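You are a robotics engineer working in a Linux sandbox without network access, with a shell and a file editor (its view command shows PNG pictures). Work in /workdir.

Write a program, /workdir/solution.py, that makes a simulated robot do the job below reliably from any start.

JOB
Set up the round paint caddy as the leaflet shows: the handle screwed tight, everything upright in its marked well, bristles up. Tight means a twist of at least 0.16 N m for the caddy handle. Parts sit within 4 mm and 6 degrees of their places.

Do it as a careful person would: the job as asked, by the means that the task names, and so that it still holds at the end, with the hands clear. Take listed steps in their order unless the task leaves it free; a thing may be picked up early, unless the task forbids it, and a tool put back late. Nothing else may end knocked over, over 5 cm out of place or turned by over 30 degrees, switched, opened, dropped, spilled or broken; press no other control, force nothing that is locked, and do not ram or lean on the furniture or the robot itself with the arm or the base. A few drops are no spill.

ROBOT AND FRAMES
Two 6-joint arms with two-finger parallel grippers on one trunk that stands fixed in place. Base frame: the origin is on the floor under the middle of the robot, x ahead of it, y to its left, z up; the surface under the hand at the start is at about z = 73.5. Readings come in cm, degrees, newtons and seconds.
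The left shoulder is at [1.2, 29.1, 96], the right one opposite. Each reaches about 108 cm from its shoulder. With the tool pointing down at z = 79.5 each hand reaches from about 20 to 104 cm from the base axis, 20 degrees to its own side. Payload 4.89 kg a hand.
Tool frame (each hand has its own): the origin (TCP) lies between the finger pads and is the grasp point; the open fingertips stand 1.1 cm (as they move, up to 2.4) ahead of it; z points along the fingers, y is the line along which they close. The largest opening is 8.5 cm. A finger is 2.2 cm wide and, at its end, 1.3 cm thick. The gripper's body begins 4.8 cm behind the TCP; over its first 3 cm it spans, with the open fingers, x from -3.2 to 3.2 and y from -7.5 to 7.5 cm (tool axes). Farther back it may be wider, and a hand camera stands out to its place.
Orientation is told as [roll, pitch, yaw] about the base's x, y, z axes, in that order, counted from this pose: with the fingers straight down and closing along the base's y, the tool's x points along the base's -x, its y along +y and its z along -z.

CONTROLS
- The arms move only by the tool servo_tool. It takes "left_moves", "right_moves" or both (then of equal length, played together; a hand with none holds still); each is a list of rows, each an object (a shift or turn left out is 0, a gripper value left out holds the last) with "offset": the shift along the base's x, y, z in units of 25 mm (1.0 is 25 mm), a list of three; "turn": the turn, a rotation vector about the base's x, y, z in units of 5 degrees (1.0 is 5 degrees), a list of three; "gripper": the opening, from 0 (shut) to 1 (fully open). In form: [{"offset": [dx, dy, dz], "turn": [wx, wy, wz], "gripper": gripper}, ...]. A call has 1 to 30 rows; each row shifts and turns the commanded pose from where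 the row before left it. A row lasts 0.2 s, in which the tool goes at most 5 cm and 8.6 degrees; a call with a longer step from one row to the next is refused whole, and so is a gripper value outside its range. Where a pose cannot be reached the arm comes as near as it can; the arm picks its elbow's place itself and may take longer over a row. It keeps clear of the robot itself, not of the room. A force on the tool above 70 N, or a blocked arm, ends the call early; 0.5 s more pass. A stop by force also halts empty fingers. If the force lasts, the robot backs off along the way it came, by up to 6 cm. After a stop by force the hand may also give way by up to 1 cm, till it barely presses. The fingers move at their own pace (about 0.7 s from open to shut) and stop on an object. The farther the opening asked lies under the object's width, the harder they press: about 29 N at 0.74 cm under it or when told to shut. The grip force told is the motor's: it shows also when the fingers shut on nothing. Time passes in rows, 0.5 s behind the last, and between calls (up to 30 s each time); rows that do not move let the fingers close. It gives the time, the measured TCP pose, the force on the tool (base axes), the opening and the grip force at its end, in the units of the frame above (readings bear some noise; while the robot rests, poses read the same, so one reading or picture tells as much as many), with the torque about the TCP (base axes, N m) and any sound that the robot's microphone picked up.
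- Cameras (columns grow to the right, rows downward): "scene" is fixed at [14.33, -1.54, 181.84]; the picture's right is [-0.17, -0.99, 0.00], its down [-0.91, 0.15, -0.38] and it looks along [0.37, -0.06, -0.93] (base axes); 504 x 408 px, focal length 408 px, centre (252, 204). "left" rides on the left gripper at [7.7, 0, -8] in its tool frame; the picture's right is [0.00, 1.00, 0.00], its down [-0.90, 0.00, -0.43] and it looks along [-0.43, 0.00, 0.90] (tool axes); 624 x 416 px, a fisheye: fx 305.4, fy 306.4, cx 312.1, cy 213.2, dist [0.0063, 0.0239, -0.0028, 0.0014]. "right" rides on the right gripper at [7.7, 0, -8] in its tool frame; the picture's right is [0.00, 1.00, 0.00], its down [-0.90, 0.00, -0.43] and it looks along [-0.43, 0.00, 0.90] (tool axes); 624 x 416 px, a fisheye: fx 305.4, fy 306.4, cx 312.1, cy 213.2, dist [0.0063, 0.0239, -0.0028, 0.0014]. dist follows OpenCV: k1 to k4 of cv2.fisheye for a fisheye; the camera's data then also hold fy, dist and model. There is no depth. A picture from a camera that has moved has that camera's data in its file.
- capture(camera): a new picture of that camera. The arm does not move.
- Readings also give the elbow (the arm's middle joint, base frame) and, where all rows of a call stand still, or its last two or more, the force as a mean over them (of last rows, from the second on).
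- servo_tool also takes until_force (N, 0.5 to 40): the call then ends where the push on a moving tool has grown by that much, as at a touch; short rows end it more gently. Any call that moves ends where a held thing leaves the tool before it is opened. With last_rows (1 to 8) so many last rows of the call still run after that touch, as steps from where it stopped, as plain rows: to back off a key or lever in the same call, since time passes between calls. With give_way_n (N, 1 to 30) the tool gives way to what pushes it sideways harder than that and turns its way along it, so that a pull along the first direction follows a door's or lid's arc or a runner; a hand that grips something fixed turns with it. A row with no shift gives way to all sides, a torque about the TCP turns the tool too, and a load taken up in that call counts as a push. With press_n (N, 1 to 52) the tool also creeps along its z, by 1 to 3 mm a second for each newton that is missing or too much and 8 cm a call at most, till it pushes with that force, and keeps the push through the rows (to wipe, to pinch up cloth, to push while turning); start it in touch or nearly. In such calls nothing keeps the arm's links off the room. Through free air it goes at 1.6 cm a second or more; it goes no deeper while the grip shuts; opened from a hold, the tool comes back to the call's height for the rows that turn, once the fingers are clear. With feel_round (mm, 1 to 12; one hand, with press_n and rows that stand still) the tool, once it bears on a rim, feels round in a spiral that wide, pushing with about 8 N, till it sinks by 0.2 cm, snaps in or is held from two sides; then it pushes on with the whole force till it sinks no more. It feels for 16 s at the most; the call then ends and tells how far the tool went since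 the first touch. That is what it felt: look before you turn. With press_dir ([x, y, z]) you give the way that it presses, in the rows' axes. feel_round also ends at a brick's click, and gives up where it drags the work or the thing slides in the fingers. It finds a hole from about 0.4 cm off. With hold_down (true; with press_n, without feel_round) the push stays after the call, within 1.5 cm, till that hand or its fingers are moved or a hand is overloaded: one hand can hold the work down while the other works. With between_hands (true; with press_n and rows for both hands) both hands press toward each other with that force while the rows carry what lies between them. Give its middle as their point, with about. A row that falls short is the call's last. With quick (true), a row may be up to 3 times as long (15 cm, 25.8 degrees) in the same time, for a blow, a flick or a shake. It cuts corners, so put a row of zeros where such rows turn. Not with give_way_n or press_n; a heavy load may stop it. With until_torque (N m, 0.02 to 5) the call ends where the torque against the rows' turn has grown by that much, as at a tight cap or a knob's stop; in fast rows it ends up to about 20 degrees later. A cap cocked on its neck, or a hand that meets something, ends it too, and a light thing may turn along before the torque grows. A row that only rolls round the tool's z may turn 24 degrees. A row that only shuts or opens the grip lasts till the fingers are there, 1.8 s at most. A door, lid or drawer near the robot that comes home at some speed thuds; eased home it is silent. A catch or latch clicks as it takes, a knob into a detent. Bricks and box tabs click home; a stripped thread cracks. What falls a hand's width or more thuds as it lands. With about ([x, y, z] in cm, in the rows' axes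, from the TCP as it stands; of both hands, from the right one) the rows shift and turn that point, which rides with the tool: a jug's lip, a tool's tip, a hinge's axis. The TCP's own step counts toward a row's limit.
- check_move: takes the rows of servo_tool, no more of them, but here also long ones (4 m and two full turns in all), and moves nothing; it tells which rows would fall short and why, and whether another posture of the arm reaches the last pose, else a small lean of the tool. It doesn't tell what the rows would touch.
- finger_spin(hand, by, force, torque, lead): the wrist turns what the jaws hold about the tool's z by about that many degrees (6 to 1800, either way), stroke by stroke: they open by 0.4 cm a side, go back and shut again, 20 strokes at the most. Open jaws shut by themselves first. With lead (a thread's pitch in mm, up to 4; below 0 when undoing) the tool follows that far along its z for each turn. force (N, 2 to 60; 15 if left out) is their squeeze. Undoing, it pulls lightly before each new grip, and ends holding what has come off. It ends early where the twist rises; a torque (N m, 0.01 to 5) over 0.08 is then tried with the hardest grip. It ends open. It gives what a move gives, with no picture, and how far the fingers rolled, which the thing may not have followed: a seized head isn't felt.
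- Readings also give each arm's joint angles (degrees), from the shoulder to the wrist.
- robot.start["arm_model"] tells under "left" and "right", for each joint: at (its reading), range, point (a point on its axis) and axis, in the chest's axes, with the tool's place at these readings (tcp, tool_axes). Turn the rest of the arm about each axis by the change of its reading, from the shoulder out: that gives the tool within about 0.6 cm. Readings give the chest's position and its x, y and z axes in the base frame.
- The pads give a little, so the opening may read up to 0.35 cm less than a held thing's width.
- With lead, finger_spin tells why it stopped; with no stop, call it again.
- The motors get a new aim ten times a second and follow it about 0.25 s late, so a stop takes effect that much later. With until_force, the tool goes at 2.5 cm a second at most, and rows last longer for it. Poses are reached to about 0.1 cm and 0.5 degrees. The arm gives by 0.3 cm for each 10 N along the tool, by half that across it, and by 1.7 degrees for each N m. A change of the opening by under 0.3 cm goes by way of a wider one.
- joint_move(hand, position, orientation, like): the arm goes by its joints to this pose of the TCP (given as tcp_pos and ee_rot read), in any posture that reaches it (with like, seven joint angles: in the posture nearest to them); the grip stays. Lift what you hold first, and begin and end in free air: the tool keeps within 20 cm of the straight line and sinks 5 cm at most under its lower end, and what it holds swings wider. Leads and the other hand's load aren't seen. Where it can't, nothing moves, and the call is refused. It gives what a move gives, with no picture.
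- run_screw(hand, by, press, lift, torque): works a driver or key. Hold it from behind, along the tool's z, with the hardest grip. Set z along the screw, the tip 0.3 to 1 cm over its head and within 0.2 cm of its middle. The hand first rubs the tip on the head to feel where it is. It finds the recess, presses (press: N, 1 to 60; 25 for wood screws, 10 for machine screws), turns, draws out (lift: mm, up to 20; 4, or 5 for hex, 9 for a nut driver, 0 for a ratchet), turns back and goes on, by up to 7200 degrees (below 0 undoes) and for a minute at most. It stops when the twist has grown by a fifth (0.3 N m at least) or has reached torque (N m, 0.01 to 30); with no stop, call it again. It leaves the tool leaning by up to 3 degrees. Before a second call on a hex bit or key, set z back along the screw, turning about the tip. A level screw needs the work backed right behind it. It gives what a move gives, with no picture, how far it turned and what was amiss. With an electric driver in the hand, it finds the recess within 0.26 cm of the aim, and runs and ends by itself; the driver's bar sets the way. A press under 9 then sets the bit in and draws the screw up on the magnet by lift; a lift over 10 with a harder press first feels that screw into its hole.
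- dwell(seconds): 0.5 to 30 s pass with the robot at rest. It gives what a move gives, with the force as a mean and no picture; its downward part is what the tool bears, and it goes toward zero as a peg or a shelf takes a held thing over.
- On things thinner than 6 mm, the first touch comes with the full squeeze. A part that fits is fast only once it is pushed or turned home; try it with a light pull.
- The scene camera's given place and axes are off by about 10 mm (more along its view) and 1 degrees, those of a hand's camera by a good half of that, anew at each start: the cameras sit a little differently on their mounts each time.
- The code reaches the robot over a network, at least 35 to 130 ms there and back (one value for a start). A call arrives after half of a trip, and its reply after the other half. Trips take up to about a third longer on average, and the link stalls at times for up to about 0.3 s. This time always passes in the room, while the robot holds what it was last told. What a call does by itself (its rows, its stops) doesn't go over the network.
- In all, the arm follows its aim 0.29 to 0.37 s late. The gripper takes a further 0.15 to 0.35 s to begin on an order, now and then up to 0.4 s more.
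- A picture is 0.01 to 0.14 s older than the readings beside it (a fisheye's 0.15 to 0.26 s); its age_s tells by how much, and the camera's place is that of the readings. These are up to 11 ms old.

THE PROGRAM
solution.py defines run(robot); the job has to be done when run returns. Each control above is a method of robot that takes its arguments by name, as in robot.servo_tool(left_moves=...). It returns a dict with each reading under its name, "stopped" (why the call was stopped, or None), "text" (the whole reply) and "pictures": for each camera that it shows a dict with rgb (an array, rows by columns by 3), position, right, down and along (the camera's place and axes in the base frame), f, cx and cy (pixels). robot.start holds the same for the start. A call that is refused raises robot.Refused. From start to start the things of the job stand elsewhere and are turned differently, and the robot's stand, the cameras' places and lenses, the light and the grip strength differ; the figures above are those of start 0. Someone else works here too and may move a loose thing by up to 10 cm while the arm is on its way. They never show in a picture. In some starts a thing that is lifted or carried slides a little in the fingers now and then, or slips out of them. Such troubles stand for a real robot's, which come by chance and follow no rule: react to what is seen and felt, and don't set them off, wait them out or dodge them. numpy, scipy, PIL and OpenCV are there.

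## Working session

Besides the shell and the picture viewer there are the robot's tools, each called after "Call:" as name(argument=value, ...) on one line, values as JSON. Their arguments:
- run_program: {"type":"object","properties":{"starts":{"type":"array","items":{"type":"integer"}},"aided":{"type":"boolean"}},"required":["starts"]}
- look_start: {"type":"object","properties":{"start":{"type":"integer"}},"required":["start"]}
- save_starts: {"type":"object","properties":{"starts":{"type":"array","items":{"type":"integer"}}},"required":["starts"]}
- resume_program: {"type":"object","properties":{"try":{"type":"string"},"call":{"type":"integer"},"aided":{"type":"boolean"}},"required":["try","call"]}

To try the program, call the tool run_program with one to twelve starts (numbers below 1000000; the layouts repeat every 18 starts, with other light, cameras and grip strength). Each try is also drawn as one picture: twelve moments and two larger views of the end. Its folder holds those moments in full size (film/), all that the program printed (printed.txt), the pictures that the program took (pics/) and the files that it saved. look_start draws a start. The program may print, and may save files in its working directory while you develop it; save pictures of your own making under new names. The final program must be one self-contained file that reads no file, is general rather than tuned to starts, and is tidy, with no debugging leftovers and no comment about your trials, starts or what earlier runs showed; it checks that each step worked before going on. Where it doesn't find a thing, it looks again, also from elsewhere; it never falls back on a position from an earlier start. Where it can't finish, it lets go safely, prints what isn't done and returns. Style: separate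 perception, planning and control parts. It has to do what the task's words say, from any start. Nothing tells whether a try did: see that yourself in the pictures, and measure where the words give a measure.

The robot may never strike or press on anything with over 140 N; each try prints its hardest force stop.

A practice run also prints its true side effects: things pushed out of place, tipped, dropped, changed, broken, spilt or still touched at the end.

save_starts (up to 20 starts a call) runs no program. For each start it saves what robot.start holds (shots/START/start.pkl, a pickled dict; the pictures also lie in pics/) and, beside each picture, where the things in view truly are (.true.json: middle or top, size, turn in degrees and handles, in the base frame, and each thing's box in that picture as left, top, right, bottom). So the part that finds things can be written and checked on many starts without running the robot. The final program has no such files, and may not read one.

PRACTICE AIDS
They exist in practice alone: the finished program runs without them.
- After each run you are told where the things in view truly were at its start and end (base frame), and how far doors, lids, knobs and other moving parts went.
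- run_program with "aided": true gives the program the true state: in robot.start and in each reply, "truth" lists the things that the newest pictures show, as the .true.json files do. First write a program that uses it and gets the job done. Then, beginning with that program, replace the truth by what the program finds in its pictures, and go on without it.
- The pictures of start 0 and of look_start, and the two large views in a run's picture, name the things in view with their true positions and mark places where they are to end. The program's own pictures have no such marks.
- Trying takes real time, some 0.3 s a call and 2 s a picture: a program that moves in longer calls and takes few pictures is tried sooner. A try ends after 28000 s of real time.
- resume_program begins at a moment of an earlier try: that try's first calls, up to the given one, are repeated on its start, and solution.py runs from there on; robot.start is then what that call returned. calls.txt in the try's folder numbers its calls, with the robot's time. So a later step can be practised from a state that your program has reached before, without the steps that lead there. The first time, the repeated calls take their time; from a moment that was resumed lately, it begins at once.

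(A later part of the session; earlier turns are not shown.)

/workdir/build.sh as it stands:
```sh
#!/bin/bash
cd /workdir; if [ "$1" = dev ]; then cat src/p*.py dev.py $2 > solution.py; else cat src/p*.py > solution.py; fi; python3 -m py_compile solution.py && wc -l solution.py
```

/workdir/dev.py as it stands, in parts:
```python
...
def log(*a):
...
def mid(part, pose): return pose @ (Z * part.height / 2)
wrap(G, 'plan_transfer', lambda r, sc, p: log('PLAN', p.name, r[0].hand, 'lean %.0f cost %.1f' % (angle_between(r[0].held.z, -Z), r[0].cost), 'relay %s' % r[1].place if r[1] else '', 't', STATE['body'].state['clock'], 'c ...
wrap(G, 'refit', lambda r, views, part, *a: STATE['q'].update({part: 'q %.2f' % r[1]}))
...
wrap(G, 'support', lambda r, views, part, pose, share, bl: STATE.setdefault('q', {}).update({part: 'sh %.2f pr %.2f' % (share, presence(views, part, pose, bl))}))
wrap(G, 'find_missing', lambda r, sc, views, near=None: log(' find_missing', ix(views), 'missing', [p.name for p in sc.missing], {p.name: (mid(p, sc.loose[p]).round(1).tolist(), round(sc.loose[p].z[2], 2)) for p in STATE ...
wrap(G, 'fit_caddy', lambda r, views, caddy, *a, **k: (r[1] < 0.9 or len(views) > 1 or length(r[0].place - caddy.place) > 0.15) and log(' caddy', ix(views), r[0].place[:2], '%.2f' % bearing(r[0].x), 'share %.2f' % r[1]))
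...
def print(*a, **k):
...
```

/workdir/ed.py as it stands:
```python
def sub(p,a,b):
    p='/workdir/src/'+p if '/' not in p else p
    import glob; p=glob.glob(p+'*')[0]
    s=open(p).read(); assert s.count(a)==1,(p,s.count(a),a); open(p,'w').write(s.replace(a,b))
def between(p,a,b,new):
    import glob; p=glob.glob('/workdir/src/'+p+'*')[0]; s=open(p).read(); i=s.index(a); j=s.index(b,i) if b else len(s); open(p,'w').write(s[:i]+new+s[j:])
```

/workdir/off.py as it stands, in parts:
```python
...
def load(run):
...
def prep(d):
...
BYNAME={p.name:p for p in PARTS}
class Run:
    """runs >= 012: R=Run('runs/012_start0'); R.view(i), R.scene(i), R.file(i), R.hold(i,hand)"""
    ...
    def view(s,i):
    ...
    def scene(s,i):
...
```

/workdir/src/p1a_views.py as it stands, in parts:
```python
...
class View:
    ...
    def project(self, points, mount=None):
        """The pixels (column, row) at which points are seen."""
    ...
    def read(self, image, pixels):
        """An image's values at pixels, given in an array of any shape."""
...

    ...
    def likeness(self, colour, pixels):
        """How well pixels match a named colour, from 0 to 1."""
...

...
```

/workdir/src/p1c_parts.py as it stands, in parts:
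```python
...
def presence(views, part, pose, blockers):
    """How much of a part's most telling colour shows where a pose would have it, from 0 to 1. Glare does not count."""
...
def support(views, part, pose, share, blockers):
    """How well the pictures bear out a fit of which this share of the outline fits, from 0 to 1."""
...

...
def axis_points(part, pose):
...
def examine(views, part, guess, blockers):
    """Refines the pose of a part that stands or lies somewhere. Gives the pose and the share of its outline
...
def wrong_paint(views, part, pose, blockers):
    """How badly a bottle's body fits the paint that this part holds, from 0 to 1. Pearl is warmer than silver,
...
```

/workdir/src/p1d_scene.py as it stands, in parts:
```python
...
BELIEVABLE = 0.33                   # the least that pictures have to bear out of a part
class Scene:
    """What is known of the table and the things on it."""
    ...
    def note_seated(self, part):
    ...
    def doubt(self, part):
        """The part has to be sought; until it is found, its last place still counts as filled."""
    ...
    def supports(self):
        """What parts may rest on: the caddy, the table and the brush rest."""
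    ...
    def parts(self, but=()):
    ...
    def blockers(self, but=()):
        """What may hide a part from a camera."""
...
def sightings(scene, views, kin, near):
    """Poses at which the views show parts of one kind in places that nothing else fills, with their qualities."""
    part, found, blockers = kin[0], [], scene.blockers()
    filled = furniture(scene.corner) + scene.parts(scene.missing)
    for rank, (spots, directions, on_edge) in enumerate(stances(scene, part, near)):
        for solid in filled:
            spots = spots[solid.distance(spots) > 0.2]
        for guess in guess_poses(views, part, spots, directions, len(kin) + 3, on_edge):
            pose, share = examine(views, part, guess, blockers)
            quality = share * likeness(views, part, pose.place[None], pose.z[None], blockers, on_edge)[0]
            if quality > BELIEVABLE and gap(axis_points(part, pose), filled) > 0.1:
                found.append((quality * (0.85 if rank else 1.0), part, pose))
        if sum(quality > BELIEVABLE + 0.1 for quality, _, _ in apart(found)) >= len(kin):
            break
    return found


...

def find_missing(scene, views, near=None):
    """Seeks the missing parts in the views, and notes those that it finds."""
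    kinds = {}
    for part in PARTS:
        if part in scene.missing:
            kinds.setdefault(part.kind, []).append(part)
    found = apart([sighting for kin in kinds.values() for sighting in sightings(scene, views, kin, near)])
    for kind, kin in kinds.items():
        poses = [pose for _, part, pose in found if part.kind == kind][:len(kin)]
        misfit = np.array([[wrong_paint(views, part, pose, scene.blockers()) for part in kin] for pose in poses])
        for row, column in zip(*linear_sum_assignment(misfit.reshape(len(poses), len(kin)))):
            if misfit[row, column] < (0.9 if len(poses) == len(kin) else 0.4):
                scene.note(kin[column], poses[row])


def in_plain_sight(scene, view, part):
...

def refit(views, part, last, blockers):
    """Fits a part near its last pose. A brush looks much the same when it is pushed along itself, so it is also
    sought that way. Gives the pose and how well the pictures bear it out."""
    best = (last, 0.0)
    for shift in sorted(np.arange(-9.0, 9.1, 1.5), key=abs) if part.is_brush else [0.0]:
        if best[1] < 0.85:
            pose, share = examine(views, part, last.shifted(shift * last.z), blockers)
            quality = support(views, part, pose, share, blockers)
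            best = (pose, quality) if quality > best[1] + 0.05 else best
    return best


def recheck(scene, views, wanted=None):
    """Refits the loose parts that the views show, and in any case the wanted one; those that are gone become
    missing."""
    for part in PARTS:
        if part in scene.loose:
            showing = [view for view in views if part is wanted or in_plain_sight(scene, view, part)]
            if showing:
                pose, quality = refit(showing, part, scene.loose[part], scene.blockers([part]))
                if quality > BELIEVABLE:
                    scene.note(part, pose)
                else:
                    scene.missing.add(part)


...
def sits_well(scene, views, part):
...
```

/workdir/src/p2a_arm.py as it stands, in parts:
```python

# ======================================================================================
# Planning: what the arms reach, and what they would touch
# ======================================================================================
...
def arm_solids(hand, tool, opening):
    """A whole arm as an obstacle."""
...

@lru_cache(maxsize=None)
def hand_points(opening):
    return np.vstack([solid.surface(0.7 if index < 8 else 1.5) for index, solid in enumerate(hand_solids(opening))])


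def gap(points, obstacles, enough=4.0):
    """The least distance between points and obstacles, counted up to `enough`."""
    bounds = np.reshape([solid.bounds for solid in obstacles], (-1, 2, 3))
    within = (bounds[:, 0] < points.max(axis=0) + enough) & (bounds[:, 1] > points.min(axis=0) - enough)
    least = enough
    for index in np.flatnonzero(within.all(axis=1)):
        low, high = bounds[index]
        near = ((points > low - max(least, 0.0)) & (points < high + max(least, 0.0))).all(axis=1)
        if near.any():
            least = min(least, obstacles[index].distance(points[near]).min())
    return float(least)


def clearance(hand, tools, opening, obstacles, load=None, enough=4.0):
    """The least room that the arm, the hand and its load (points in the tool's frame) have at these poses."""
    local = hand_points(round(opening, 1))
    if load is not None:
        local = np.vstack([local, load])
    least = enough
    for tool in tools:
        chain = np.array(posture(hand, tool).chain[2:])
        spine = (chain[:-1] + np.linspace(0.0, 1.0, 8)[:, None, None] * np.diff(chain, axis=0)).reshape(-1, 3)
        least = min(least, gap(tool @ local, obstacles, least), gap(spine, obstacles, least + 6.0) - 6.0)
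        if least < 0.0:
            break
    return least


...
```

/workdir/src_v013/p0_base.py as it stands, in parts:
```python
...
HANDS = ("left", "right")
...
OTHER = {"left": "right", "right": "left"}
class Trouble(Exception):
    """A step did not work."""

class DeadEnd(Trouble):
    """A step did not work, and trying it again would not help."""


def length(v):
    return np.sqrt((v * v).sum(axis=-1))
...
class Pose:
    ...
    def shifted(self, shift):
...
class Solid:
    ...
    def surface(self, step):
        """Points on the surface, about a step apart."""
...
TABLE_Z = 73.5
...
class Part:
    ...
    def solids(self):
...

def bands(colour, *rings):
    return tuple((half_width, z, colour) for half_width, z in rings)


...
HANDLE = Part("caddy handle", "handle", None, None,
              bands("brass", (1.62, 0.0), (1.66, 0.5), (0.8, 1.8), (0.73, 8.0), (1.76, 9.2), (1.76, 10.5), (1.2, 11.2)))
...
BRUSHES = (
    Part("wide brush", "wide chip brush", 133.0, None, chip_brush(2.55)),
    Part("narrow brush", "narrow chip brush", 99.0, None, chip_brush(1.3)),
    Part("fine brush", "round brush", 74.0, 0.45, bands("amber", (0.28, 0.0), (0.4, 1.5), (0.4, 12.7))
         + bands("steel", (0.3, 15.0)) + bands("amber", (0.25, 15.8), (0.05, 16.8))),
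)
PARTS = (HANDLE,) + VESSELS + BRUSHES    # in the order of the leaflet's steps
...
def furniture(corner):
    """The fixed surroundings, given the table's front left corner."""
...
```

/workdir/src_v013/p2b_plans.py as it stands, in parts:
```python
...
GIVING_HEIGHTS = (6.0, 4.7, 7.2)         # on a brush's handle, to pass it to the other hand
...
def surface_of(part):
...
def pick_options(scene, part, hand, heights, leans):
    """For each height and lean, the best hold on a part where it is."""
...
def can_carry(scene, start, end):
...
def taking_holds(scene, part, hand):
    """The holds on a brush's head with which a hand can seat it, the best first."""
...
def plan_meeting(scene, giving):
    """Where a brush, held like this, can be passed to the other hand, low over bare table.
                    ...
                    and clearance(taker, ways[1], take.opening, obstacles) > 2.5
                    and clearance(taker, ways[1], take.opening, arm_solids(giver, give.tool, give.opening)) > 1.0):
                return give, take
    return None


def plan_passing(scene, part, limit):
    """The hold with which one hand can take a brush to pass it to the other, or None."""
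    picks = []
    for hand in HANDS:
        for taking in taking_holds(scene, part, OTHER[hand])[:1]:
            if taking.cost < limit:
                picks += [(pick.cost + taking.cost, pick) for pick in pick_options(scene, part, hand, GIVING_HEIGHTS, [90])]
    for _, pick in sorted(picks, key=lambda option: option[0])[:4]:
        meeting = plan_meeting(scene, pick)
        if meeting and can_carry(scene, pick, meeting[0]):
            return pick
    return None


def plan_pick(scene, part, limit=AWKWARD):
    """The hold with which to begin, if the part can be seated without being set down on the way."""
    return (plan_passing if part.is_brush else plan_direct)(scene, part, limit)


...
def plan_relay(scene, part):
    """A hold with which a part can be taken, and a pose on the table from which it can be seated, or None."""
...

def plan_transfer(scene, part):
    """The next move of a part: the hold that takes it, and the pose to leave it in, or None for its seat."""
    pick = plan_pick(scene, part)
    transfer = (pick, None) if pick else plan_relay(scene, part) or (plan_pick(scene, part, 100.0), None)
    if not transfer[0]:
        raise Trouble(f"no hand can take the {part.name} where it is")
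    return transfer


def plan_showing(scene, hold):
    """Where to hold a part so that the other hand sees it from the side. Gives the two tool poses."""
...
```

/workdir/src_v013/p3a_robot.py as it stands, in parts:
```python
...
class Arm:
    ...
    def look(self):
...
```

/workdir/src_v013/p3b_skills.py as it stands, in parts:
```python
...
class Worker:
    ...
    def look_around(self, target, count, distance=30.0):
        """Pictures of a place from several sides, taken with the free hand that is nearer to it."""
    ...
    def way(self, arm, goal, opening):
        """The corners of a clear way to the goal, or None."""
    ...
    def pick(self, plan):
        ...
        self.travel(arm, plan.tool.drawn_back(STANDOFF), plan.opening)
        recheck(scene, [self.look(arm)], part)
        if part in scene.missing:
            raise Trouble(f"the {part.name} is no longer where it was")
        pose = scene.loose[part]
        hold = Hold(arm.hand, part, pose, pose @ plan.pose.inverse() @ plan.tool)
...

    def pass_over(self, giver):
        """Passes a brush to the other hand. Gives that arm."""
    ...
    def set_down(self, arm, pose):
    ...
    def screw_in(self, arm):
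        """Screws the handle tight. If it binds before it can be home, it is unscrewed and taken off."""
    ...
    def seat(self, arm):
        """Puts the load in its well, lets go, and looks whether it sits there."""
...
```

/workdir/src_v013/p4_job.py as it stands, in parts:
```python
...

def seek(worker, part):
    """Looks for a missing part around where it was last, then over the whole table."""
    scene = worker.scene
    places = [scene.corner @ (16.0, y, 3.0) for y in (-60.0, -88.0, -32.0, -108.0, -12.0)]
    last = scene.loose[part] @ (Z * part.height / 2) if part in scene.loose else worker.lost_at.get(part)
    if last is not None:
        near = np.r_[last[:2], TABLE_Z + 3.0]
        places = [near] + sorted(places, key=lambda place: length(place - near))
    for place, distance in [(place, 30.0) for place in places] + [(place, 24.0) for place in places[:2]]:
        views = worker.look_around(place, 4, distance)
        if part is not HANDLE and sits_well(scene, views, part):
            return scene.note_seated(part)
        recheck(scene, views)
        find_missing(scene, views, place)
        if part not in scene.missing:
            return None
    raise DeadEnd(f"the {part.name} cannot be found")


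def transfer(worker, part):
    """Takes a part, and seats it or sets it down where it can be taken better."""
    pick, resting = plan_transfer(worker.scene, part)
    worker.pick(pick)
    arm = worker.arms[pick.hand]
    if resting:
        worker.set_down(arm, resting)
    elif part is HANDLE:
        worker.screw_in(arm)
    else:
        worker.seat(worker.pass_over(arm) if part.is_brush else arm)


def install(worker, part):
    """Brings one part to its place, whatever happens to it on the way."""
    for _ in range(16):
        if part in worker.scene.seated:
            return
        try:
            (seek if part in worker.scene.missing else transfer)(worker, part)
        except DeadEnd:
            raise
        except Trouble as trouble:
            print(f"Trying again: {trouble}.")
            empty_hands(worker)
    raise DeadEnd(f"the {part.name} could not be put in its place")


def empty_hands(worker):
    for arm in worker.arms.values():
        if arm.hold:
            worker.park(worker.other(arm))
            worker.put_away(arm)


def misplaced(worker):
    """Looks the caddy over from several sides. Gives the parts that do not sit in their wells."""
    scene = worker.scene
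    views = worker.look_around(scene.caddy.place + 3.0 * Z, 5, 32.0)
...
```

```bash
cd /workdir && export OMP_NUM_THREADS=1 OPENBLAS_NUM_THREADS=1 && cat t.py; cat > /tmp/a.py <<'E'
exec(open('/workdir/off.py').read())
R=Run('runs/013_start6'); sc=R.scene(34); V=[R.view(i) for i in (31,32,33,34)]
p=BYNAME['gold metallic']; print([q.name for q in sc.missing])
near=np.r_[sc.loose[BYNAME['base coat jar']].place[:2],76.5]
for q,_,pose in sightings(sc,V,[p],near):
    bl=sc.blockers(); _,sh=examine(V,p,pose,bl)
    print(q,pose.place,pose.z,sh,likeness(V,p,pose.place[None],pose.z[None],bl),presence(V,p,pose,bl),wrong_paint(V,p,pose,bl),gap(pose@surface_of(p),sc.supports()))
    print([v.project(axis_points(p,pose))[[0,-1]].round().tolist() for v in V])
E
python /tmp/a.py
```

```text
exec(open('off.py').read())
import time
from multiprocessing import Pool
def f(r):
    cv2.setNumThreads(1); t=time.time()
    d=prep(load(r)); V=d['V'][:13]
    sc=Scene(d['corner'],d['caddy']); find_missing(sc,V); t1=time.time()-t; recheck(sc,V)
    return f"{d['start']} {t1:.0f} {time.time()-t:.0f}s "+' '.join('MISS' if p in sc.missing else f"{np.linalg.norm(sc.loose[p].place-d['P'][p].place):.2f}" for p in PARTS)+' | '+' '.join(f"{wrong_paint(V,p,d['P'][p],sc.blockers([p])):.2f}" for p in VESSELS[3:])+' | '+' '.join(f"{sc.loose[p].place[2]:.2f},{sc.loose[p].z[2]:.2f}" for p in BRUSHES if p in sc.loose)
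print('\n'.join(Pool(2).map(f,SURV)))
['gold metallic', 'base coat jar']
0.28958139580118564 [ 65.65 -37.95  83.79] [ 0.49 -0.65 -0.59] 0.5 [0.89] 0.0 0.5 3.19439458490848
[[[137.0, 295.0], [127.0, 288.0]], [[103.0, 145.0], [73.0, 115.0]], [[251.0, 373.0], [261.0, 368.0]], [[235.0, 9.0], [200.0, -55.0]]]
```

```bash
cd /workdir && export OMP_NUM_THREADS=1 OPENBLAS_NUM_THREADS=1 && python - <<'E'
from ed import *
sub('p2b','''@lru_cache(maxsize=None)
def surface_of(part):
    return np.vstack([solid.surface(0.7) for solid in part.solids()])


''','')
sub('p0','''def bands(colour''','''@lru_cache(maxsize=None)
def surface_of(part):
    return np.vstack([solid.surface(0.7) for solid in part.solids()])


def bands(colour''')
# gap belongs to the geometry
import re
s=open('src/p2a_arm.py').read(); i=s.index('def gap('); j=s.index('def clearance('); g=s[i:j]; open('src/p2a_arm.py','w').write(s[:i]+s[j:])
sub('p0','''# ======================================================================================
# Dimensions''',g+'''# ======================================================================================
# Dimensions''')
sub('p1d','''    filled = furniture(scene.corner) + scene.parts(scene.missing)
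''','''    standing = scene.parts(scene.missing)
    filled = furniture(scene.corner) + standing
''')
sub('p1d','''            if quality > BELIEVABLE and gap(axis_points(part, pose), filled) > 0.1:
''','''            if (quality > BELIEVABLE and support(views, part, pose, share, blockers) > 0.25
                    and gap(axis_points(part, pose), filled) > 0.1
                    and gap(pose @ surface_of(part), scene.supports() + standing * part.is_brush) < 1.4):
''')
sub('p1d','''def find_missing(scene, views, near=None):
    """Seeks the missing parts in the views, and notes those that it finds."""
    kinds = {}
    for part in PARTS:
        if part in scene.missing:
''','''def find_missing(scene, views, kind=None, near=None):
    """Seeks the missing parts, or those of one kind, in the views, and notes those that it finds."""
    kinds = {}
    for part in PARTS:
        if part in scene.missing and kind in (None, part.kind):
''')
sub('./dev.py',"lambda r, sc, views, near=None: log(' find_missing'","lambda r, sc, views, *a: log(' find_missing'")
between('p2b','def plan_passing(','def plan_pick(','''def plan_passing(scene, part, limit):
    """The hold with which one hand can take a brush to pass it to the other, or None."""
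    picks = []
    for hand in HANDS:
        for taking in taking_holds(scene, part, OTHER[hand])[:1]:
            if taking.cost < limit:
                options = pick_options(scene, part, hand, GIVING_HEIGHTS, [90])
                picks += [(pick.cost + taking.cost, pick) for pick in options]
    for _, pick in sorted(picks, key=lambda option: option[0])[:4]:
        meeting = plan_meeting(scene, pick)
        if meeting and can_carry(scene, pick, meeting[0]):
            return pick
    return None


''')
sub('p2b','''                    and clearance(taker, ways[1], take.opening, arm_solids(giver, give.tool, give.opening)) > 1.0):
                return give, take
''','''                    and clearance(taker, ways[1], take.opening, arm_solids(giver, give.tool, give.opening)) > 1.0):
                if can_carry(scene, take, taking):
                    return give, take
                break
''')
between('p4','def seek(','def transfer(','''def seek(worker, part):
    """Looks for a missing part around where it was last, then over the whole table. Gives whether it was found."""
    scene = worker.scene
    places = [scene.corner @ (16.0, y, 3.0) for y in (-60.0, -88.0, -32.0, -108.0, -12.0)]
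    last = scene.loose[part] @ (Z * part.height / 2) if part in scene.loose else worker.lost_at.get(part)
    if last is not None:
        near = np.r_[last[:2], TABLE_Z + 3.0]
        places = [near] + sorted(places, key=lambda place: length(place - near))
    for place, distance in [(place, 30.0) for place in places] + [(place, 24.0) for place in places[:2]]:
        views = worker.look_around(place, 4, distance)
        if part is not HANDLE and sits_well(scene, views, part):
            scene.note_seated(part)
        else:
            recheck(scene, views)
            find_missing(scene, views, part.kind, place)
        if part not in scene.missing:
            return True
    return False


''')
between('p4','def transfer(','def empty_hands(','''def transfer(worker, part):
    """Takes a part, and seats it or sets it down where it can be taken better."""
    plan = plan_transfer(worker.scene, part)
    if not plan:
        worker.scene.doubt(part)
        raise Trouble(f"no hand can take the {part.name} where it is")
    pick, resting = plan
    worker.pick(pick)
    arm = worker.arms[pick.hand]
    if resting:
        worker.set_down(arm, resting)
    elif part is HANDLE:
        worker.screw_in(arm)
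    else:
        worker.seat(worker.pass_over(arm) if part.is_brush else arm)


def install(worker, part):
    """Brings one part to its place, whatever happens to it on the way. What has gone missing is sought first,
    since it may stand in the hand's way."""
    scene, not_found = worker.scene, set()
    for _ in range(20):
        if part in scene.seated or part in not_found:
            break
        lost = [other for other in PARTS if other in scene.missing - not_found]
        try:
            if not lost:
                transfer(worker, part)
            elif not seek(worker, lost[0]):
                not_found.add(lost[0])
        except Trouble as trouble:
            print(f"Trying again: {trouble}.")
            empty_hands(worker)
    if part not in scene.seated:
        raise Trouble(f"the {part.name} {'cannot be found' if part in not_found else 'cannot be put in its place'}")


''')
sub('p0','''class DeadEnd(Trouble):
    """A step did not work, and trying it again would not help."""


''','')
between('p2b','def plan_transfer(','def plan_showing(','''def plan_transfer(scene, part):
    """The next move of a part: the hold that takes it, and the pose to leave it in, or None for its seat.
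    Gives None if no hand can take it."""
    pick = plan_pick(scene, part)
    transfer = (pick, None) if pick else plan_relay(scene, part) or (plan_pick(scene, part, 100.0), None)
    return transfer if transfer[0] else None


''')
sub('./dev.py',"lambda r, sc, p: log('PLAN', p.name","lambda r, sc, p: r and log('PLAN', p.name")
sub('p3b','''        recheck(scene, [self.look(arm)], part)
        if part in scene.missing:
            raise Trouble(f"the {part.name} is no longer where it was")
''','''        missed = set(scene.missing)
        recheck(scene, [self.look(arm)], part)
        for gone in scene.missing - missed:
            if length(scene.loose[gone].place - plan.pose.place) < 25.0:
                raise Trouble(f"the {gone.name} is no longer where it was")
''')
E
grep -n "DeadEnd\|borne_out" src/* dev.py; python t.py; python tp.py B
```

```text
108 27 47s 0.08 0.24 0.13 0.05 0.06 0.09 0.05 0.08 0.10 0.19 0.24 0.08 | 0.00 0.00 0.38 0.00 0.23 | 74.96,0.01 74.87,0.01 75.10,0.00
110 28 43s 0.08 0.06 0.11 0.07 0.10 0.12 0.13 0.05 0.11 0.09 0.11 0.22 | 0.00 0.00 0.27 0.00 0.32 | 75.12,0.00 75.12,0.00 75.10,0.00
112 26 41s 0.12 0.12 0.09 0.06 0.03 0.06 0.14 0.09 0.07 0.28 0.09 0.27 | 0.00 0.00 0.22 0.00 0.26 | 74.95,0.01 75.12,0.00 75.10,0.00
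114 28 38s 0.10 0.15 0.05 0.11 0.06 0.08 0.10 0.05 0.16 0.23 0.17 0.19 | 0.00 0.00 0.31 0.00 0.26 | 74.92,0.01 75.12,0.00 75.10,0.00
115 25 38s 0.10 0.14 0.04 0.14 0.07 0.08 0.11 0.10 0.02 0.29 0.46 0.16 | 0.00 0.00 0.26 0.00 0.24 | 74.90,0.01 74.82,0.01 75.10,0.00
117 26 43s 0.10 0.17 0.10 0.11 0.07 0.09 0.06 0.07 0.10 0.25 0.40 0.15 | 0.00 0.00 0.40 0.00 0.35 | 74.92,0.01 74.88,0.01 75.10,0.00
118 27 39s 0.11 0.10 0.06 0.11 0.12 0.06 0.05 0.03 0.10 0.26 0.33 0.25 | 0.00 0.00 0.28 0.00 0.39 | 74.88,0.01 74.86,0.01 75.10,0.00
119 27 47s 0.10 0.08 0.04 0.06 0.02 0.02 0.08 0.07 0.03 0.17 0.12 0.18 | 0.00 0.00 0.41 0.00 0.28 | 74.96,0.01 75.12,0.00 75.10,0.00
120 27 39s 0.06 0.09 0.07 0.01 0.04 0.01 0.02 0.11 0.07 0.19 0.16 0.12 | 0.00 0.00 0.40 0.00 0.33 | 74.96,0.01 75.12,0.00 75.10,0.00
121 26 42s 0.04 0.08 0.05 0.08 0.04 0.07 0.10 0.07 0.05 0.05 0.12 0.18 | 0.00 0.00 0.20 0.00 0.34 | 75.12,0.00 75.12,0.00 75.10,0.00
123 26 38s 0.12 0.05 0.10 0.09 0.13 0.12 0.15 0.07 0.11 0.11 0.14 3.85 | 0.00 0.00 0.32 0.00 0.49 | 75.12,0.00 75.12,0.00 75.10,0.00
124 27 44s 0.03 0.04 0.03 0.05 0.01 0.03 0.03 0.04 0.09 0.06 0.14 0.13 | 0.00 0.00 0.34 0.00 0.31 | 75.12,0.00 74.97,0.01 75.10,0.00
1 27 43s 0.14 0.15 0.05 0.03 0.13 0.07 0.04 0.06 0.11 0.22 0.11 0.19 | 0.00 0.00 0.29 0.00 0.26 | 74.92,0.01 75.02,-0.00 75.10,0.00
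0: |wid r r0 d1.66/2.0 take 0/0.0 |nar r r0 d1.66/2.0 take 0/0.7 |fin r r4 d1.67/2.3 take 0/0.7 7s
1: |wid r r0 d1.66/2.3 take 0/0.1 |nar r r0 d1.66/2.2 take 0/0.8 |fin l r26 d1.71/4.7 take 10/0.6 7s
2: |wid r r0 d1.66/2.1 take 0/0.0 |nar r r4 d1.66/2.3 take 0/1.6 |fin r r30 d1.84/5.0 take 0/2.6 7s
3: |wid r r0 d1.66/2.0 take 0/0.1 |nar r r6 d1.66/2.5 take 0/2.6 |fin r r32 d1.90/5.9 take 10/3.5 6s
4: |wid r r0 d1.66/2.2 take 30/0.1 |nar RELAY r75 r15 2.3 at [ 67.43 -19.63] l r2 d2.10/6.3 take 40/4.9 |fin RELAY r90 r30 5.0 at [ 67.43 -19.63] l r2 d2.09/6.2 take 20/1.7 14s
5: |wid r r0 d1.66/2.1 take 0/0.0 |nar r r0 d1.66/2.1 take 0/0.7 |fin r r14 d1.67/3.2 take 0/1.4 7s
6: |wid r r0 d1.66/2.2 take 0/0.1 |nar r r6 d1.66/2.6 take 0/0.8 |fin r r32 d1.90/5.7 take 0/0.8 8s
7: |wid r r0 d1.66/2.0 take 0/0.0 |nar r r8 d1.66/2.6 take 0/3.0 |fin RELAY r90 r34 6.0 at [57.41 19.38] l r0 d2.02/3.3 take 10/0.5 14s
8: |wid r r0 d1.66/2.2 take 0/0.1 |nar r r0 d1.66/2.2 take 0/0.8 |fin r r22 d1.67/3.8 take 0/1.2 6s
9: |wid r r0 d1.66/2.2 take 0/0.2 |nar r r12 d1.66/3.1 take 0/0.6 |fin r r36 d2.03/7.4 take 0/2.0 6s
10: |wid l r6 d1.66/2.3 take 0/0.0 |nar r r6 d1.66/2.6 take 0/0.6 |fin r r32 d1.90/5.9 take 0/0.5 8s
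11: |wid l r0 d1.66/1.7 take 0/0.0 |nar l r4 d1.66/2.1 take 10/0.0 |fin r r22 d1.67/4.0 take 10/0.2 8s
12: |wid l r0 d1.66/1.8 take 0/0.3 |nar r r6 d1.66/2.8 take 10/0.3 |fin r r32 d1.90/6.1 take 10/0.5 8s
13: |wid r r0 d1.66/2.0 take 10/0.1 |nar RELAY r90 r0 2.0 at [62.53 24.21] l r0 d2.01/3.4 take 20/1.2 |fin RELAY r90 r12 3.0 at [62.53 24.21] l r0 d2.02/3.4 take 10/0.5 15s
14: |wid r r0 d1.66/2.1 take 0/0.1 |nar r r6 d1.66/2.6 take 0/2.4 |fin r r32 d1.90/5.5 take 0/3.3 6s
15: |wid r r0 d1.66/2.2 take 20/0.1 |nar RELAY r75 r17 3.0 at [67.36 23.97] l r0 d2.01/3.4 take 10/2.9 |fin RELAY r90 r36 7.2 at [67.36 23.97] l r0 d2.02/3.4 take 10/1.0 15s
16: |wid l r0 d1.66/1.8 take 0/0.4 |nar r r0 d1.66/2.2 take 0/0.8 |fin r r0 d1.67/2.2 take 0/0.8 7s
17: |wid r r0 d1.66/2.2 take 10/0.0 |nar RELAY r75 r16 2.6 at [62.4 19.2] l r0 d2.01/3.3 take 10/0.5 |fin RELAY r90 r34 6.2 at [62.4 19.2] l r0 d2.02/3.3 take 10/0.5 15s
```

```bash
cd /workdir && export OMP_NUM_THREADS=1 OPENBLAS_NUM_THREADS=1 && cat > /tmp/a.py <<'E'
exec(open('/workdir/off.py').read())
d=prep(load('runs/010_start123')); V=d['V'][:13]
sc=Scene(d['corner'],d['caddy']); find_missing(sc,V); p=BRUSHES[2]; T=d['P'][p]
print(sc.loose[p].place,T.place,T.z)
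showing=[v for v in V if in_plain_sight(sc,v,p)]; print(len(showing)); bl=sc.blockers([p])
for s in np.arange(-9,9.1,1.5):
    pose,share=examine(showing,p,sc.loose[p].shifted(s*T.z),bl); print(s,(pose.place-T.place)@T.axes,'%.2f %.2f'%(share,presence(showing,p,pose,bl)))
E
python /tmp/a.py
```

```text
[ 98.8  -24.58  75.1 ] [ 98.75 -24.28  75.1 ] [-0.21 -0.98  0.  ]
1
-9.0 [ 0.    0.22 -7.61] 0.75 1.00
-7.5 [ 0.    0.39 -7.56] 0.79 0.99
-6.0 [ 0.    0.13 -5.18] 0.73 1.00
-4.5 [ 0.    0.03 -3.81] 0.79 1.00
-3.0 [ 0.   -0.04 -2.08] 0.86 0.84
-1.5 [ 0.   -0.03 -2.07] 0.84 0.85
0.0 [ 0.   -0.06 -0.4 ] 0.85 0.87
1.5 [ 0.   -0.09  1.55] 0.73 0.77
3.0 [ 0.   -0.08  2.68] 0.61 0.72
4.5 [ 0.   -0.12  3.84] 0.55 0.64
6.0 [ 0.   -0.15  5.01] 0.53 0.55
7.5 [ 0.   -0.17  6.53] 0.46 0.46
9.0 [ 0.   -0.15  8.25] 0.40 0.38
```

```bash
cd /workdir && export OMP_NUM_THREADS=1 OPENBLAS_NUM_THREADS=1 && python - <<'E'
from ed import *
between('p1d','def refit(','def recheck(','''def refit(views, part, last, blockers, thorough):
    """Fits a part near its last pose. Gives the pose and how well the pictures bear it out. A brush looks much
    the same when it is pushed along itself; a thorough fit, for a picture from near, also tries that."""
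    best = (last, 0.0)
    for shift in sorted(np.arange(-9.0, 9.1, 1.5), key=abs) if thorough and part.is_brush else [0.0]:
        if best[1] < 0.85:
            pose, share = examine(views, part, last.shifted(shift * last.z), blockers)
            quality = support(views, part, pose, share, blockers)
            best = (pose, quality) if quality > best[1] + 0.08 else best
    return best


''')
sub('p1d','scene.loose[part], scene.blockers([part]))','scene.loose[part], scene.blockers([part]), part is wanted)')
E
./build.sh dev; rm -rf src_v014; cp -r src src_v014
```

```text
2213 solution.py
```

Call:
run_program(starts=[1,2,3,9,13,15], aided=true)

```text
start 1: the program ran to its end; ended at 976 s after 480 calls; force stops 0; side effects: none; picture: runs/014_start1/film.png
truly, at the start (base frame, cm): round paint caddy middle [70.0, 10.1, 76.3], turned -92.0 degrees; sealed base coat jar middle [57.9, -11.2, 77.2], turned 10.0 degrees; sealed silver glitter bottle middle [57.5, 33.5, 79.3], turned 127.0 degrees; sealed gold glitter bottle middle [59.0, -21.6, 79.3], turned -149.0 degrees; sealed silver metallic bottle middle [65.4, -31.7, 78.6], turned 179.0 degrees; sealed gold metallic bottle middle [65.0, 47.3, 78.6], turned 63.0 degrees; sealed pearl metallic bottle middle [57.5, 41.2, 78.6], turned -107.0 degrees; sealed flake pot middle [68.6, 32.1, 76.8], turned -98.0 degrees; blue mixing beaker middle [65.3, 57.5, 76.3], turned -167.0 degrees; fine detail brush middle [85.6, -14.6, 75.1], turned -2.0 degrees; narrow chip brush middle [81.1, -14.4, 75.1], turned -2.0 degrees; wide chip brush middle [74.3, -14.1, 75.1], turned -2.0 degrees; caddy handle middle [64.8, -14.9, 79.1], turned 82.0 degrees; leaflet middle [83.1, 48.2, 86.8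], turned -90.0 degrees; little moon picture middle [79.5, -41.5, 79.8], turned -90.0 degrees; brass knob middle [65.0, -39.5, 74.4], turned 90.0 degrees
truly, at the end (base frame, cm): round paint caddy middle [70.0, 10.1, 76.3], turned -92.0 degrees; sealed base coat jar middle [71.6, 19.4, 78.4], turned 60.0 degrees; sealed silver glitter bottle middle [65.9, 18.6, 80.5], turned 107.0 degrees; sealed gold glitter bottle middle [62.1, 15.3, 80.5], turned -121.0 degrees; sealed silver metallic bottle middle [60.6, 10.5, 79.8], turned -92.0 degrees; sealed gold metallic bottle middle [61.8, 5.5, 79.8], turned 17.0 degrees; sealed pearl metallic bottle middle [65.2, 2.1, 79.8], turned -122.0 degrees; sealed flake pot middle [70.5, 0.8, 78.0], turned -111.0 degrees; blue mixing beaker middle [76.1, 2.8, 77.5], turned 159.0 degrees; fine detail brush middle [78.8, 7.2, 83.1], turned 53.0 degrees; narrow chip brush middle [79.3, 11.2, 83.1], turned 97.0 degrees; wide chip brush middle [77.1, 16.3, 83.1], turned 131.0 degrees; caddy handle middle [70.0, 10.1, 83.5], turned 105.0 degrees; easel base middle [62.5, -64.0, 76.1], turned -90.0 degrees; easel mast middle [64.0, -50.5, 74.2], turned -90.0 degrees; brass knob middle [58.0, -39.5, 74.4], turned 90.0 degrees
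The caddy is set up.

start 2: the program ran to its end; ended at 987 s after 456 calls; force stops 0; side effects: none; picture: runs/014_start2/film.png
truly, at the start (base frame, cm): round paint caddy middle [72.1, -0.2, 76.3], turned -87.0 degrees; sealed base coat jar middle [61.2, -19.3, 77.2], turned 74.0 degrees; sealed silver glitter bottle middle [66.8, 45.0, 79.3], turned -136.0 degrees; sealed gold glitter bottle middle [72.0, -36.7, 79.3], turned -108.0 degrees; sealed silver metallic bottle middle [71.2, -24.0, 78.6], turned 123.0 degrees; sealed gold metallic bottle middle [66.2, 21.2, 78.6], turned 80.0 degrees; sealed pearl metallic bottle middle [62.9, 27.3, 78.6], turned -119.0 degrees; sealed flake pot middle [74.1, 18.8, 76.8], turned 21.0 degrees; blue mixing beaker middle [66.6, 35.0, 76.3], turned 132.0 degrees; fine detail brush middle [91.3, -24.1, 75.1], turned 6.0 degrees; narrow chip brush middle [86.9, -24.6, 75.1], turned 6.0 degrees; wide chip brush middle [80.1, -25.3, 75.1], turned 6.0 degrees; caddy handle middle [65.5, -41.1, 79.1], turned 89.0 degrees; brass knob middle [63.0, -49.5, 74.4], turned 90.0 degrees; brass knob middle [70.0, -49.5, 74.4], turned 90.0 degrees; easel mast middle [69.0, -55.5, 74.2], turned -90.0 degrees
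truly, at the end (base frame, cm): round paint caddy middle [72.0, -0.2, 76.3], turned -88.0 degrees; sealed base coat jar middle [72.9, 9.2, 78.4], turned 84.0 degrees; sealed silver glitter bottle middle [67.2, 7.9, 80.5], turned -121.0 degrees; sealed gold glitter bottle middle [63.8, 4.3, 80.5], turned -76.0 degrees; sealed silver metallic bottle middle [62.6, -0.5, 79.8], turned -144.0 degrees; sealed gold metallic bottle middle [64.1, -5.4, 79.8], turned 53.0 degrees; sealed pearl metallic bottle middle [68.0, -8.7, 79.8], turned -99.0 degrees; sealed flake pot middle [73.3, -9.5, 78.0], turned 34.0 degrees; blue mixing beaker middle [78.6, -6.9, 77.5], turned 116.0 degrees; fine detail brush middle [81.0, -2.1, 83.1], turned 59.0 degrees; narrow chip brush middle [81.2, 1.7, 83.1], turned 101.0 degrees; wide chip brush middle [78.4, 6.3, 83.1], turned 136.0 degrees; caddy handle middle [72.0, -0.2, 83.5], turned 129.0 degrees; brass knob middle [63.0, -49.5, 74.4], turned 90.0 degrees; easel mast middle [69.0, -55.5, 74.2], turned -90.0 degrees; easel mast middle [69.0, -60.5, 74.2], turned -90.0 degrees
The caddy is set up.

start 3: the program ran to its end; ended at 914 s after 462 calls; force stops 0; side effects: none; picture: runs/014_start3/film.png
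truly, at the start (base frame, cm): round paint caddy middle [74.0, 0.4, 76.3], turned -94.0 degrees; sealed base coat jar middle [67.5, -40.6, 77.2], turned -164.0 degrees; sealed silver glitter bottle middle [74.8, 42.8, 79.3], turned 55.0 degrees; sealed gold glitter bottle middle [71.9, -21.9, 79.3], turned -58.0 degrees; sealed silver metallic bottle middle [60.2, -26.1, 78.6], turned 84.0 degrees; sealed gold metallic bottle middle [67.2, 37.6, 78.6], turned 159.0 degrees; sealed pearl metallic bottle middle [60.0, 31.5, 78.6], turned -46.0 degrees; sealed flake pot middle [61.8, 21.5, 76.8], turned -106.0 degrees; blue mixing beaker middle [72.0, 26.4, 76.3], turned 69.0 degrees; fine detail brush middle [92.3, -24.0, 75.1], turned 13.0 degrees; narrow chip brush middle [87.9, -25.0, 75.1], turned 13.0 degrees; wide chip brush middle [81.3, -26.6, 75.1], turned 13.0 degrees; caddy handle middle [61.1, -18.7, 79.1], turned -76.0 degrees; leaflet middle [88.9, 37.0, 86.8], turned -90.0 degrees; brass knob middle [63.0, -49.5, 74.4], turned 90.0 degrees
truly, at the end (base frame, cm): round paint caddy middle [74.0, 0.4, 76.3], turned -94.0 degrees; sealed base coat jar middle [75.9, 9.6, 78.4], turned -116.0 degrees; sealed silver glitter bottle middle [70.2, 9.1, 80.5], turned 65.0 degrees; sealed gold glitter bottle middle [66.3, 5.7, 80.5], turned -33.0 degrees; sealed silver metallic bottle middle [64.6, 0.9, 79.8], turned 170.0 degrees; sealed gold metallic bottle middle [65.6, -3.9, 79.8], turned 111.0 degrees; sealed pearl metallic bottle middle [69.1, -7.7, 79.8], turned -47.0 degrees; sealed flake pot middle [74.4, -9.0, 78.0], turned -135.0 degrees; blue mixing beaker middle [79.8, -6.9, 77.5], turned 47.0 degrees; fine detail brush middle [82.8, -3.1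, 83.1], turned -165.0 degrees; narrow chip brush middle [83.5, 1.2, 83.1], turned 95.0 degrees; wide chip brush middle [81.4, 6.4, 83.1], turned 129.0 degrees; caddy handle middle [74.0, 0.4, 83.5], turned -53.0 degrees; brass knob middle [63.0, -49.5, 74.4], turned 90.0 degrees; easel mast middle [69.0, -55.5, 74.2], turned -90.0 degrees; easel mast middle [69.0, -60.5, 74.2], turned -90.0 degrees
The caddy is set up.

start 9: the program ran to its end; ended at 967 s after 474 calls; force stops 0; side effects: none; picture: runs/014_start9/film.png
truly, at the start (base frame, cm): round paint caddy middle [82.9, -1.5, 76.3], turned 0.0 degrees; sealed base coat jar middle [64.8, -20.5, 77.2], turned -6.0 degrees; sealed silver glitter bottle middle [64.7, 24.5, 79.3], turned 90.0 degrees; sealed gold glitter bottle middle [63.1, -41.7, 79.3], turned -90.0 degrees; sealed silver metallic bottle middle [69.7, -31.2, 78.6], turned -66.0 degrees; sealed gold metallic bottle middle [74.6, 18.5, 78.6], turned 8.0 degrees; sealed pearl metallic bottle middle [71.0, 42.8, 78.6], turned 93.0 degrees; sealed flake pot middle [79.6, 28.9, 76.8], turned 33.0 degrees; blue mixing beaker middle [67.0, 33.3, 76.3], turned -158.0 degrees; fine detail brush middle [97.5, -30.1, 75.1], turned -6.0 degrees; narrow chip brush middle [93.0, -29.6, 75.1], turned -6.0 degrees; wide chip brush middle [86.3, -28.9, 75.1], turned -6.0 degrees; caddy handle middle [75.7, -24.2, 79.1], turned 128.0 degrees; brass knob middle [68.0, -49.5, 74.4], turned 90.0 degrees
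truly, at the end (base frame, cm): round paint caddy middle [82.9, -1.5, 76.3], turned 0.0 degrees; sealed base coat jar middle [73.5, -0.2, 78.4], turned 1.0 degrees; sealed silver glitter bottle middle [74.6, -5.9, 80.5], turned 27.0 degrees; sealed gold glitter bottle middle [78.1, -9.4, 80.5], turned -62.0 degrees; sealed silver metallic bottle middle [82.8, -10.8, 79.8], turned -66.0 degrees; sealed gold metallic bottle middle [87.6, -9.7, 79.8], turned 24.0 degrees; sealed pearl metallic bottle middle [91.2, -6.0, 79.8], turned 110.0 degrees; sealed flake pot middle [92.2, -0.8, 78.0], turned 8.0 degrees; blue mixing beaker middle [90.0, 4.7, 77.5], turned 138.0 degrees; fine detail brush middle [85.2, 7.5, 83.1], turned 126.0 degrees; narrow chip brush middle [81.5, 7.9, 83.1], turned -171.0 degrees; wide chip brush middle [76.6, 5.5, 83.1], turned -137.0 degrees; caddy handle middle [82.9, -1.5, 83.5], turned 150.0 degrees; brass knob middle [68.0, -49.5, 74.4], turned 90.0 degrees; easel mast middle [74.0, -55.5, 74.2], turned -90.0 degrees; easel mast middle [74.0, -60.5, 74.2], turned -90.0 degrees
The caddy is set up.

start 13: the program ran to its end; ended at 643 s after 277 calls; force stops 0; side effects: none; picture: runs/014_start13/film.png
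truly, at the start (base frame, cm): round paint caddy middle [75.6, -4.8, 76.3], turned -93.0 degrees; sealed base coat jar middle [66.3, -24.9, 77.2], turned -173.0 degrees; sealed silver glitter bottle middle [57.9, 10.4, 79.3], turned 13.0 degrees; sealed gold glitter bottle middle [78.6, -47.0, 79.3], turned 128.0 degrees; sealed silver metallic bottle middle [68.8, -32.6, 78.6], turned 124.0 degrees; sealed gold metallic bottle middle [75.1, 31.8, 78.6], turned 95.0 degrees; sealed pearl metallic bottle middle [58.0, 19.1, 78.6], turned 5.0 degrees; sealed flake pot middle [63.9, 20.7, 76.8], turned 172.0 degrees; blue mixing beaker middle [71.7, 15.6, 76.3], turned -157.0 degrees; fine detail brush middle [88.7, -33.2, 75.1], turned 2.0 degrees; narrow chip brush middle [84.2, -33.4, 75.1], turned 2.0 degrees; wide chip brush middle [77.4, -33.7, 75.1], turned 2.0 degrees; caddy handle middle [61.7, -41.6, 79.1], turned 11.0 degrees; brass knob middle [63.0, -54.5, 74.4], turned 90.0 degrees; brass knob middle [70.0, -54.5, 74.4], turned 90.0 degrees; brush rest middle [82.1, -32.4, 74.3], turned -88.0 degrees
truly, at the end (base frame, cm): round paint caddy middle [75.6, -4.8, 76.3], turned -93.0 degrees; sealed base coat jar middle [66.3, -24.9, 77.2], turned -173.0 degrees; sealed silver glitter bottle middle [57.9, 10.4, 79.3], turned 13.0 degrees; sealed gold glitter bottle middle [78.6, -47.0, 79.3], turned 128.0 degrees; sealed silver metallic bottle middle [68.8, -32.6, 78.6], turned 124.0 degrees; sealed gold metallic bottle middle [75.1, 31.8, 78.6], turned 95.0 degrees; sealed pearl metallic bottle middle [58.0, 19.1, 78.6], turned 5.0 degrees; sealed flake pot middle [71.4, 15.3, 75.7], turned 143.0 degrees; blue mixing beaker middle [81.6, -12.1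, 77.5], turned -179.0 degrees; fine detail brush middle [88.7, -33.2, 75.1], turned 2.0 degrees; narrow chip brush middle [84.2, -33.4, 75.1], turned 2.0 degrees; wide chip brush middle [77.4, -33.7, 75.1], turned 2.0 degrees; caddy handle middle [75.6, -4.8, 83.5], turned 39.0 degrees; brass knob middle [63.0, -54.5, 74.4], turned 90.0 degrees; easel mast middle [69.0, -60.5, 74.2], turned -90.0 degrees; brass knob middle [70.0, -54.5, 74.4], turned 90.0 degrees
Trying again: the flake pot cannot be brought over its place.
Setting down: the flake pot slipped out of the fingers.
Giving up: the flake pot cannot be found.
Not done: flake pot, base coat jar, gold glitter, silver glitter, pearl metallic, gold metallic, silver metallic, wide brush, narrow brush, fine brush.

start 15: the program ran to its end; ended at 1126 s after 537 calls; force stops 0; side effects: none; picture: runs/014_start15/film.png
truly, at the start (base frame, cm): round paint caddy middle [78.5, -6.0, 76.3], turned -90.0 degrees; sealed base coat jar middle [67.2, -25.5, 77.2], turned 139.0 degrees; sealed silver glitter bottle middle [68.5, 13.5, 79.3], turned -152.0 degrees; sealed gold glitter bottle middle [68.5, -37.1, 79.3], turned -155.0 degrees; sealed silver metallic bottle middle [82.3, -42.8, 78.6], turned -66.0 degrees; sealed gold metallic bottle middle [78.9, 11.5, 78.6], turned 114.0 degrees; sealed pearl metallic bottle middle [64.9, 25.3, 78.6], turned -91.0 degrees; sealed flake pot middle [72.3, 34.8, 76.8], turned -77.0 degrees; blue mixing beaker middle [77.4, 22.3, 76.3], turned -103.0 degrees; fine detail brush middle [97.0, -32.5, 75.1], turned -12.0 degrees; narrow chip brush middle [92.6, -31.6, 75.1], turned -12.0 degrees; wide chip brush middle [85.9, -30.2, 75.1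], turned -12.0 degrees; caddy handle middle [66.6, -43.6, 79.1], turned -72.0 degrees; brass knob middle [68.0, -54.5, 74.4], turned 90.0 degrees; brass knob middle [75.0, -54.5, 74.4], turned 90.0 degrees; easel mast middle [74.0, -60.5, 74.2], turned -90.0 degrees
truly, at the end (base frame, cm): round paint caddy middle [78.5, -6.0, 76.3], turned -90.0 degrees; sealed base coat jar middle [79.7, 3.3, 78.4], turned 176.0 degrees; sealed silver glitter bottle middle [74.1, 2.4, 80.5], turned -154.0 degrees; sealed gold glitter bottle middle [70.5, -1.0, 80.5], turned -111.0 degrees; sealed silver metallic bottle middle [69.0, -5.9, 79.8], turned 40.0 degrees; sealed gold metallic bottle middle [70.4, -10.7, 79.8], turned 145.0 degrees; sealed pearl metallic bottle middle [74.0, -14.3, 79.8], turned -134.0 degrees; sealed flake pot middle [79.3, -15.2, 78.0], turned -106.0 degrees; blue mixing beaker middle [84.7, -12.9, 77.5], turned -91.0 degrees; fine detail brush middle [87.4, -8.5, 83.1], turned 0.0 degrees; narrow chip brush middle [87.8, -4.5, 83.1], turned 99.0 degrees; wide chip brush middle [85.5, 0.6, 83.1], turned 133.0 degrees; caddy handle middle [78.5, -6.0, 83.5], turned -62.0 degrees; brass knob middle [68.0, -54.5, 74.4], turned 90.0 degrees; easel mast middle [74.0, -60.5, 74.2], turned -90.0 degrees; brass knob middle [75.0, -54.5, 74.4], turned 90.0 degrees
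Trying again: the flake pot is no longer where it was.
The caddy is set up.
```

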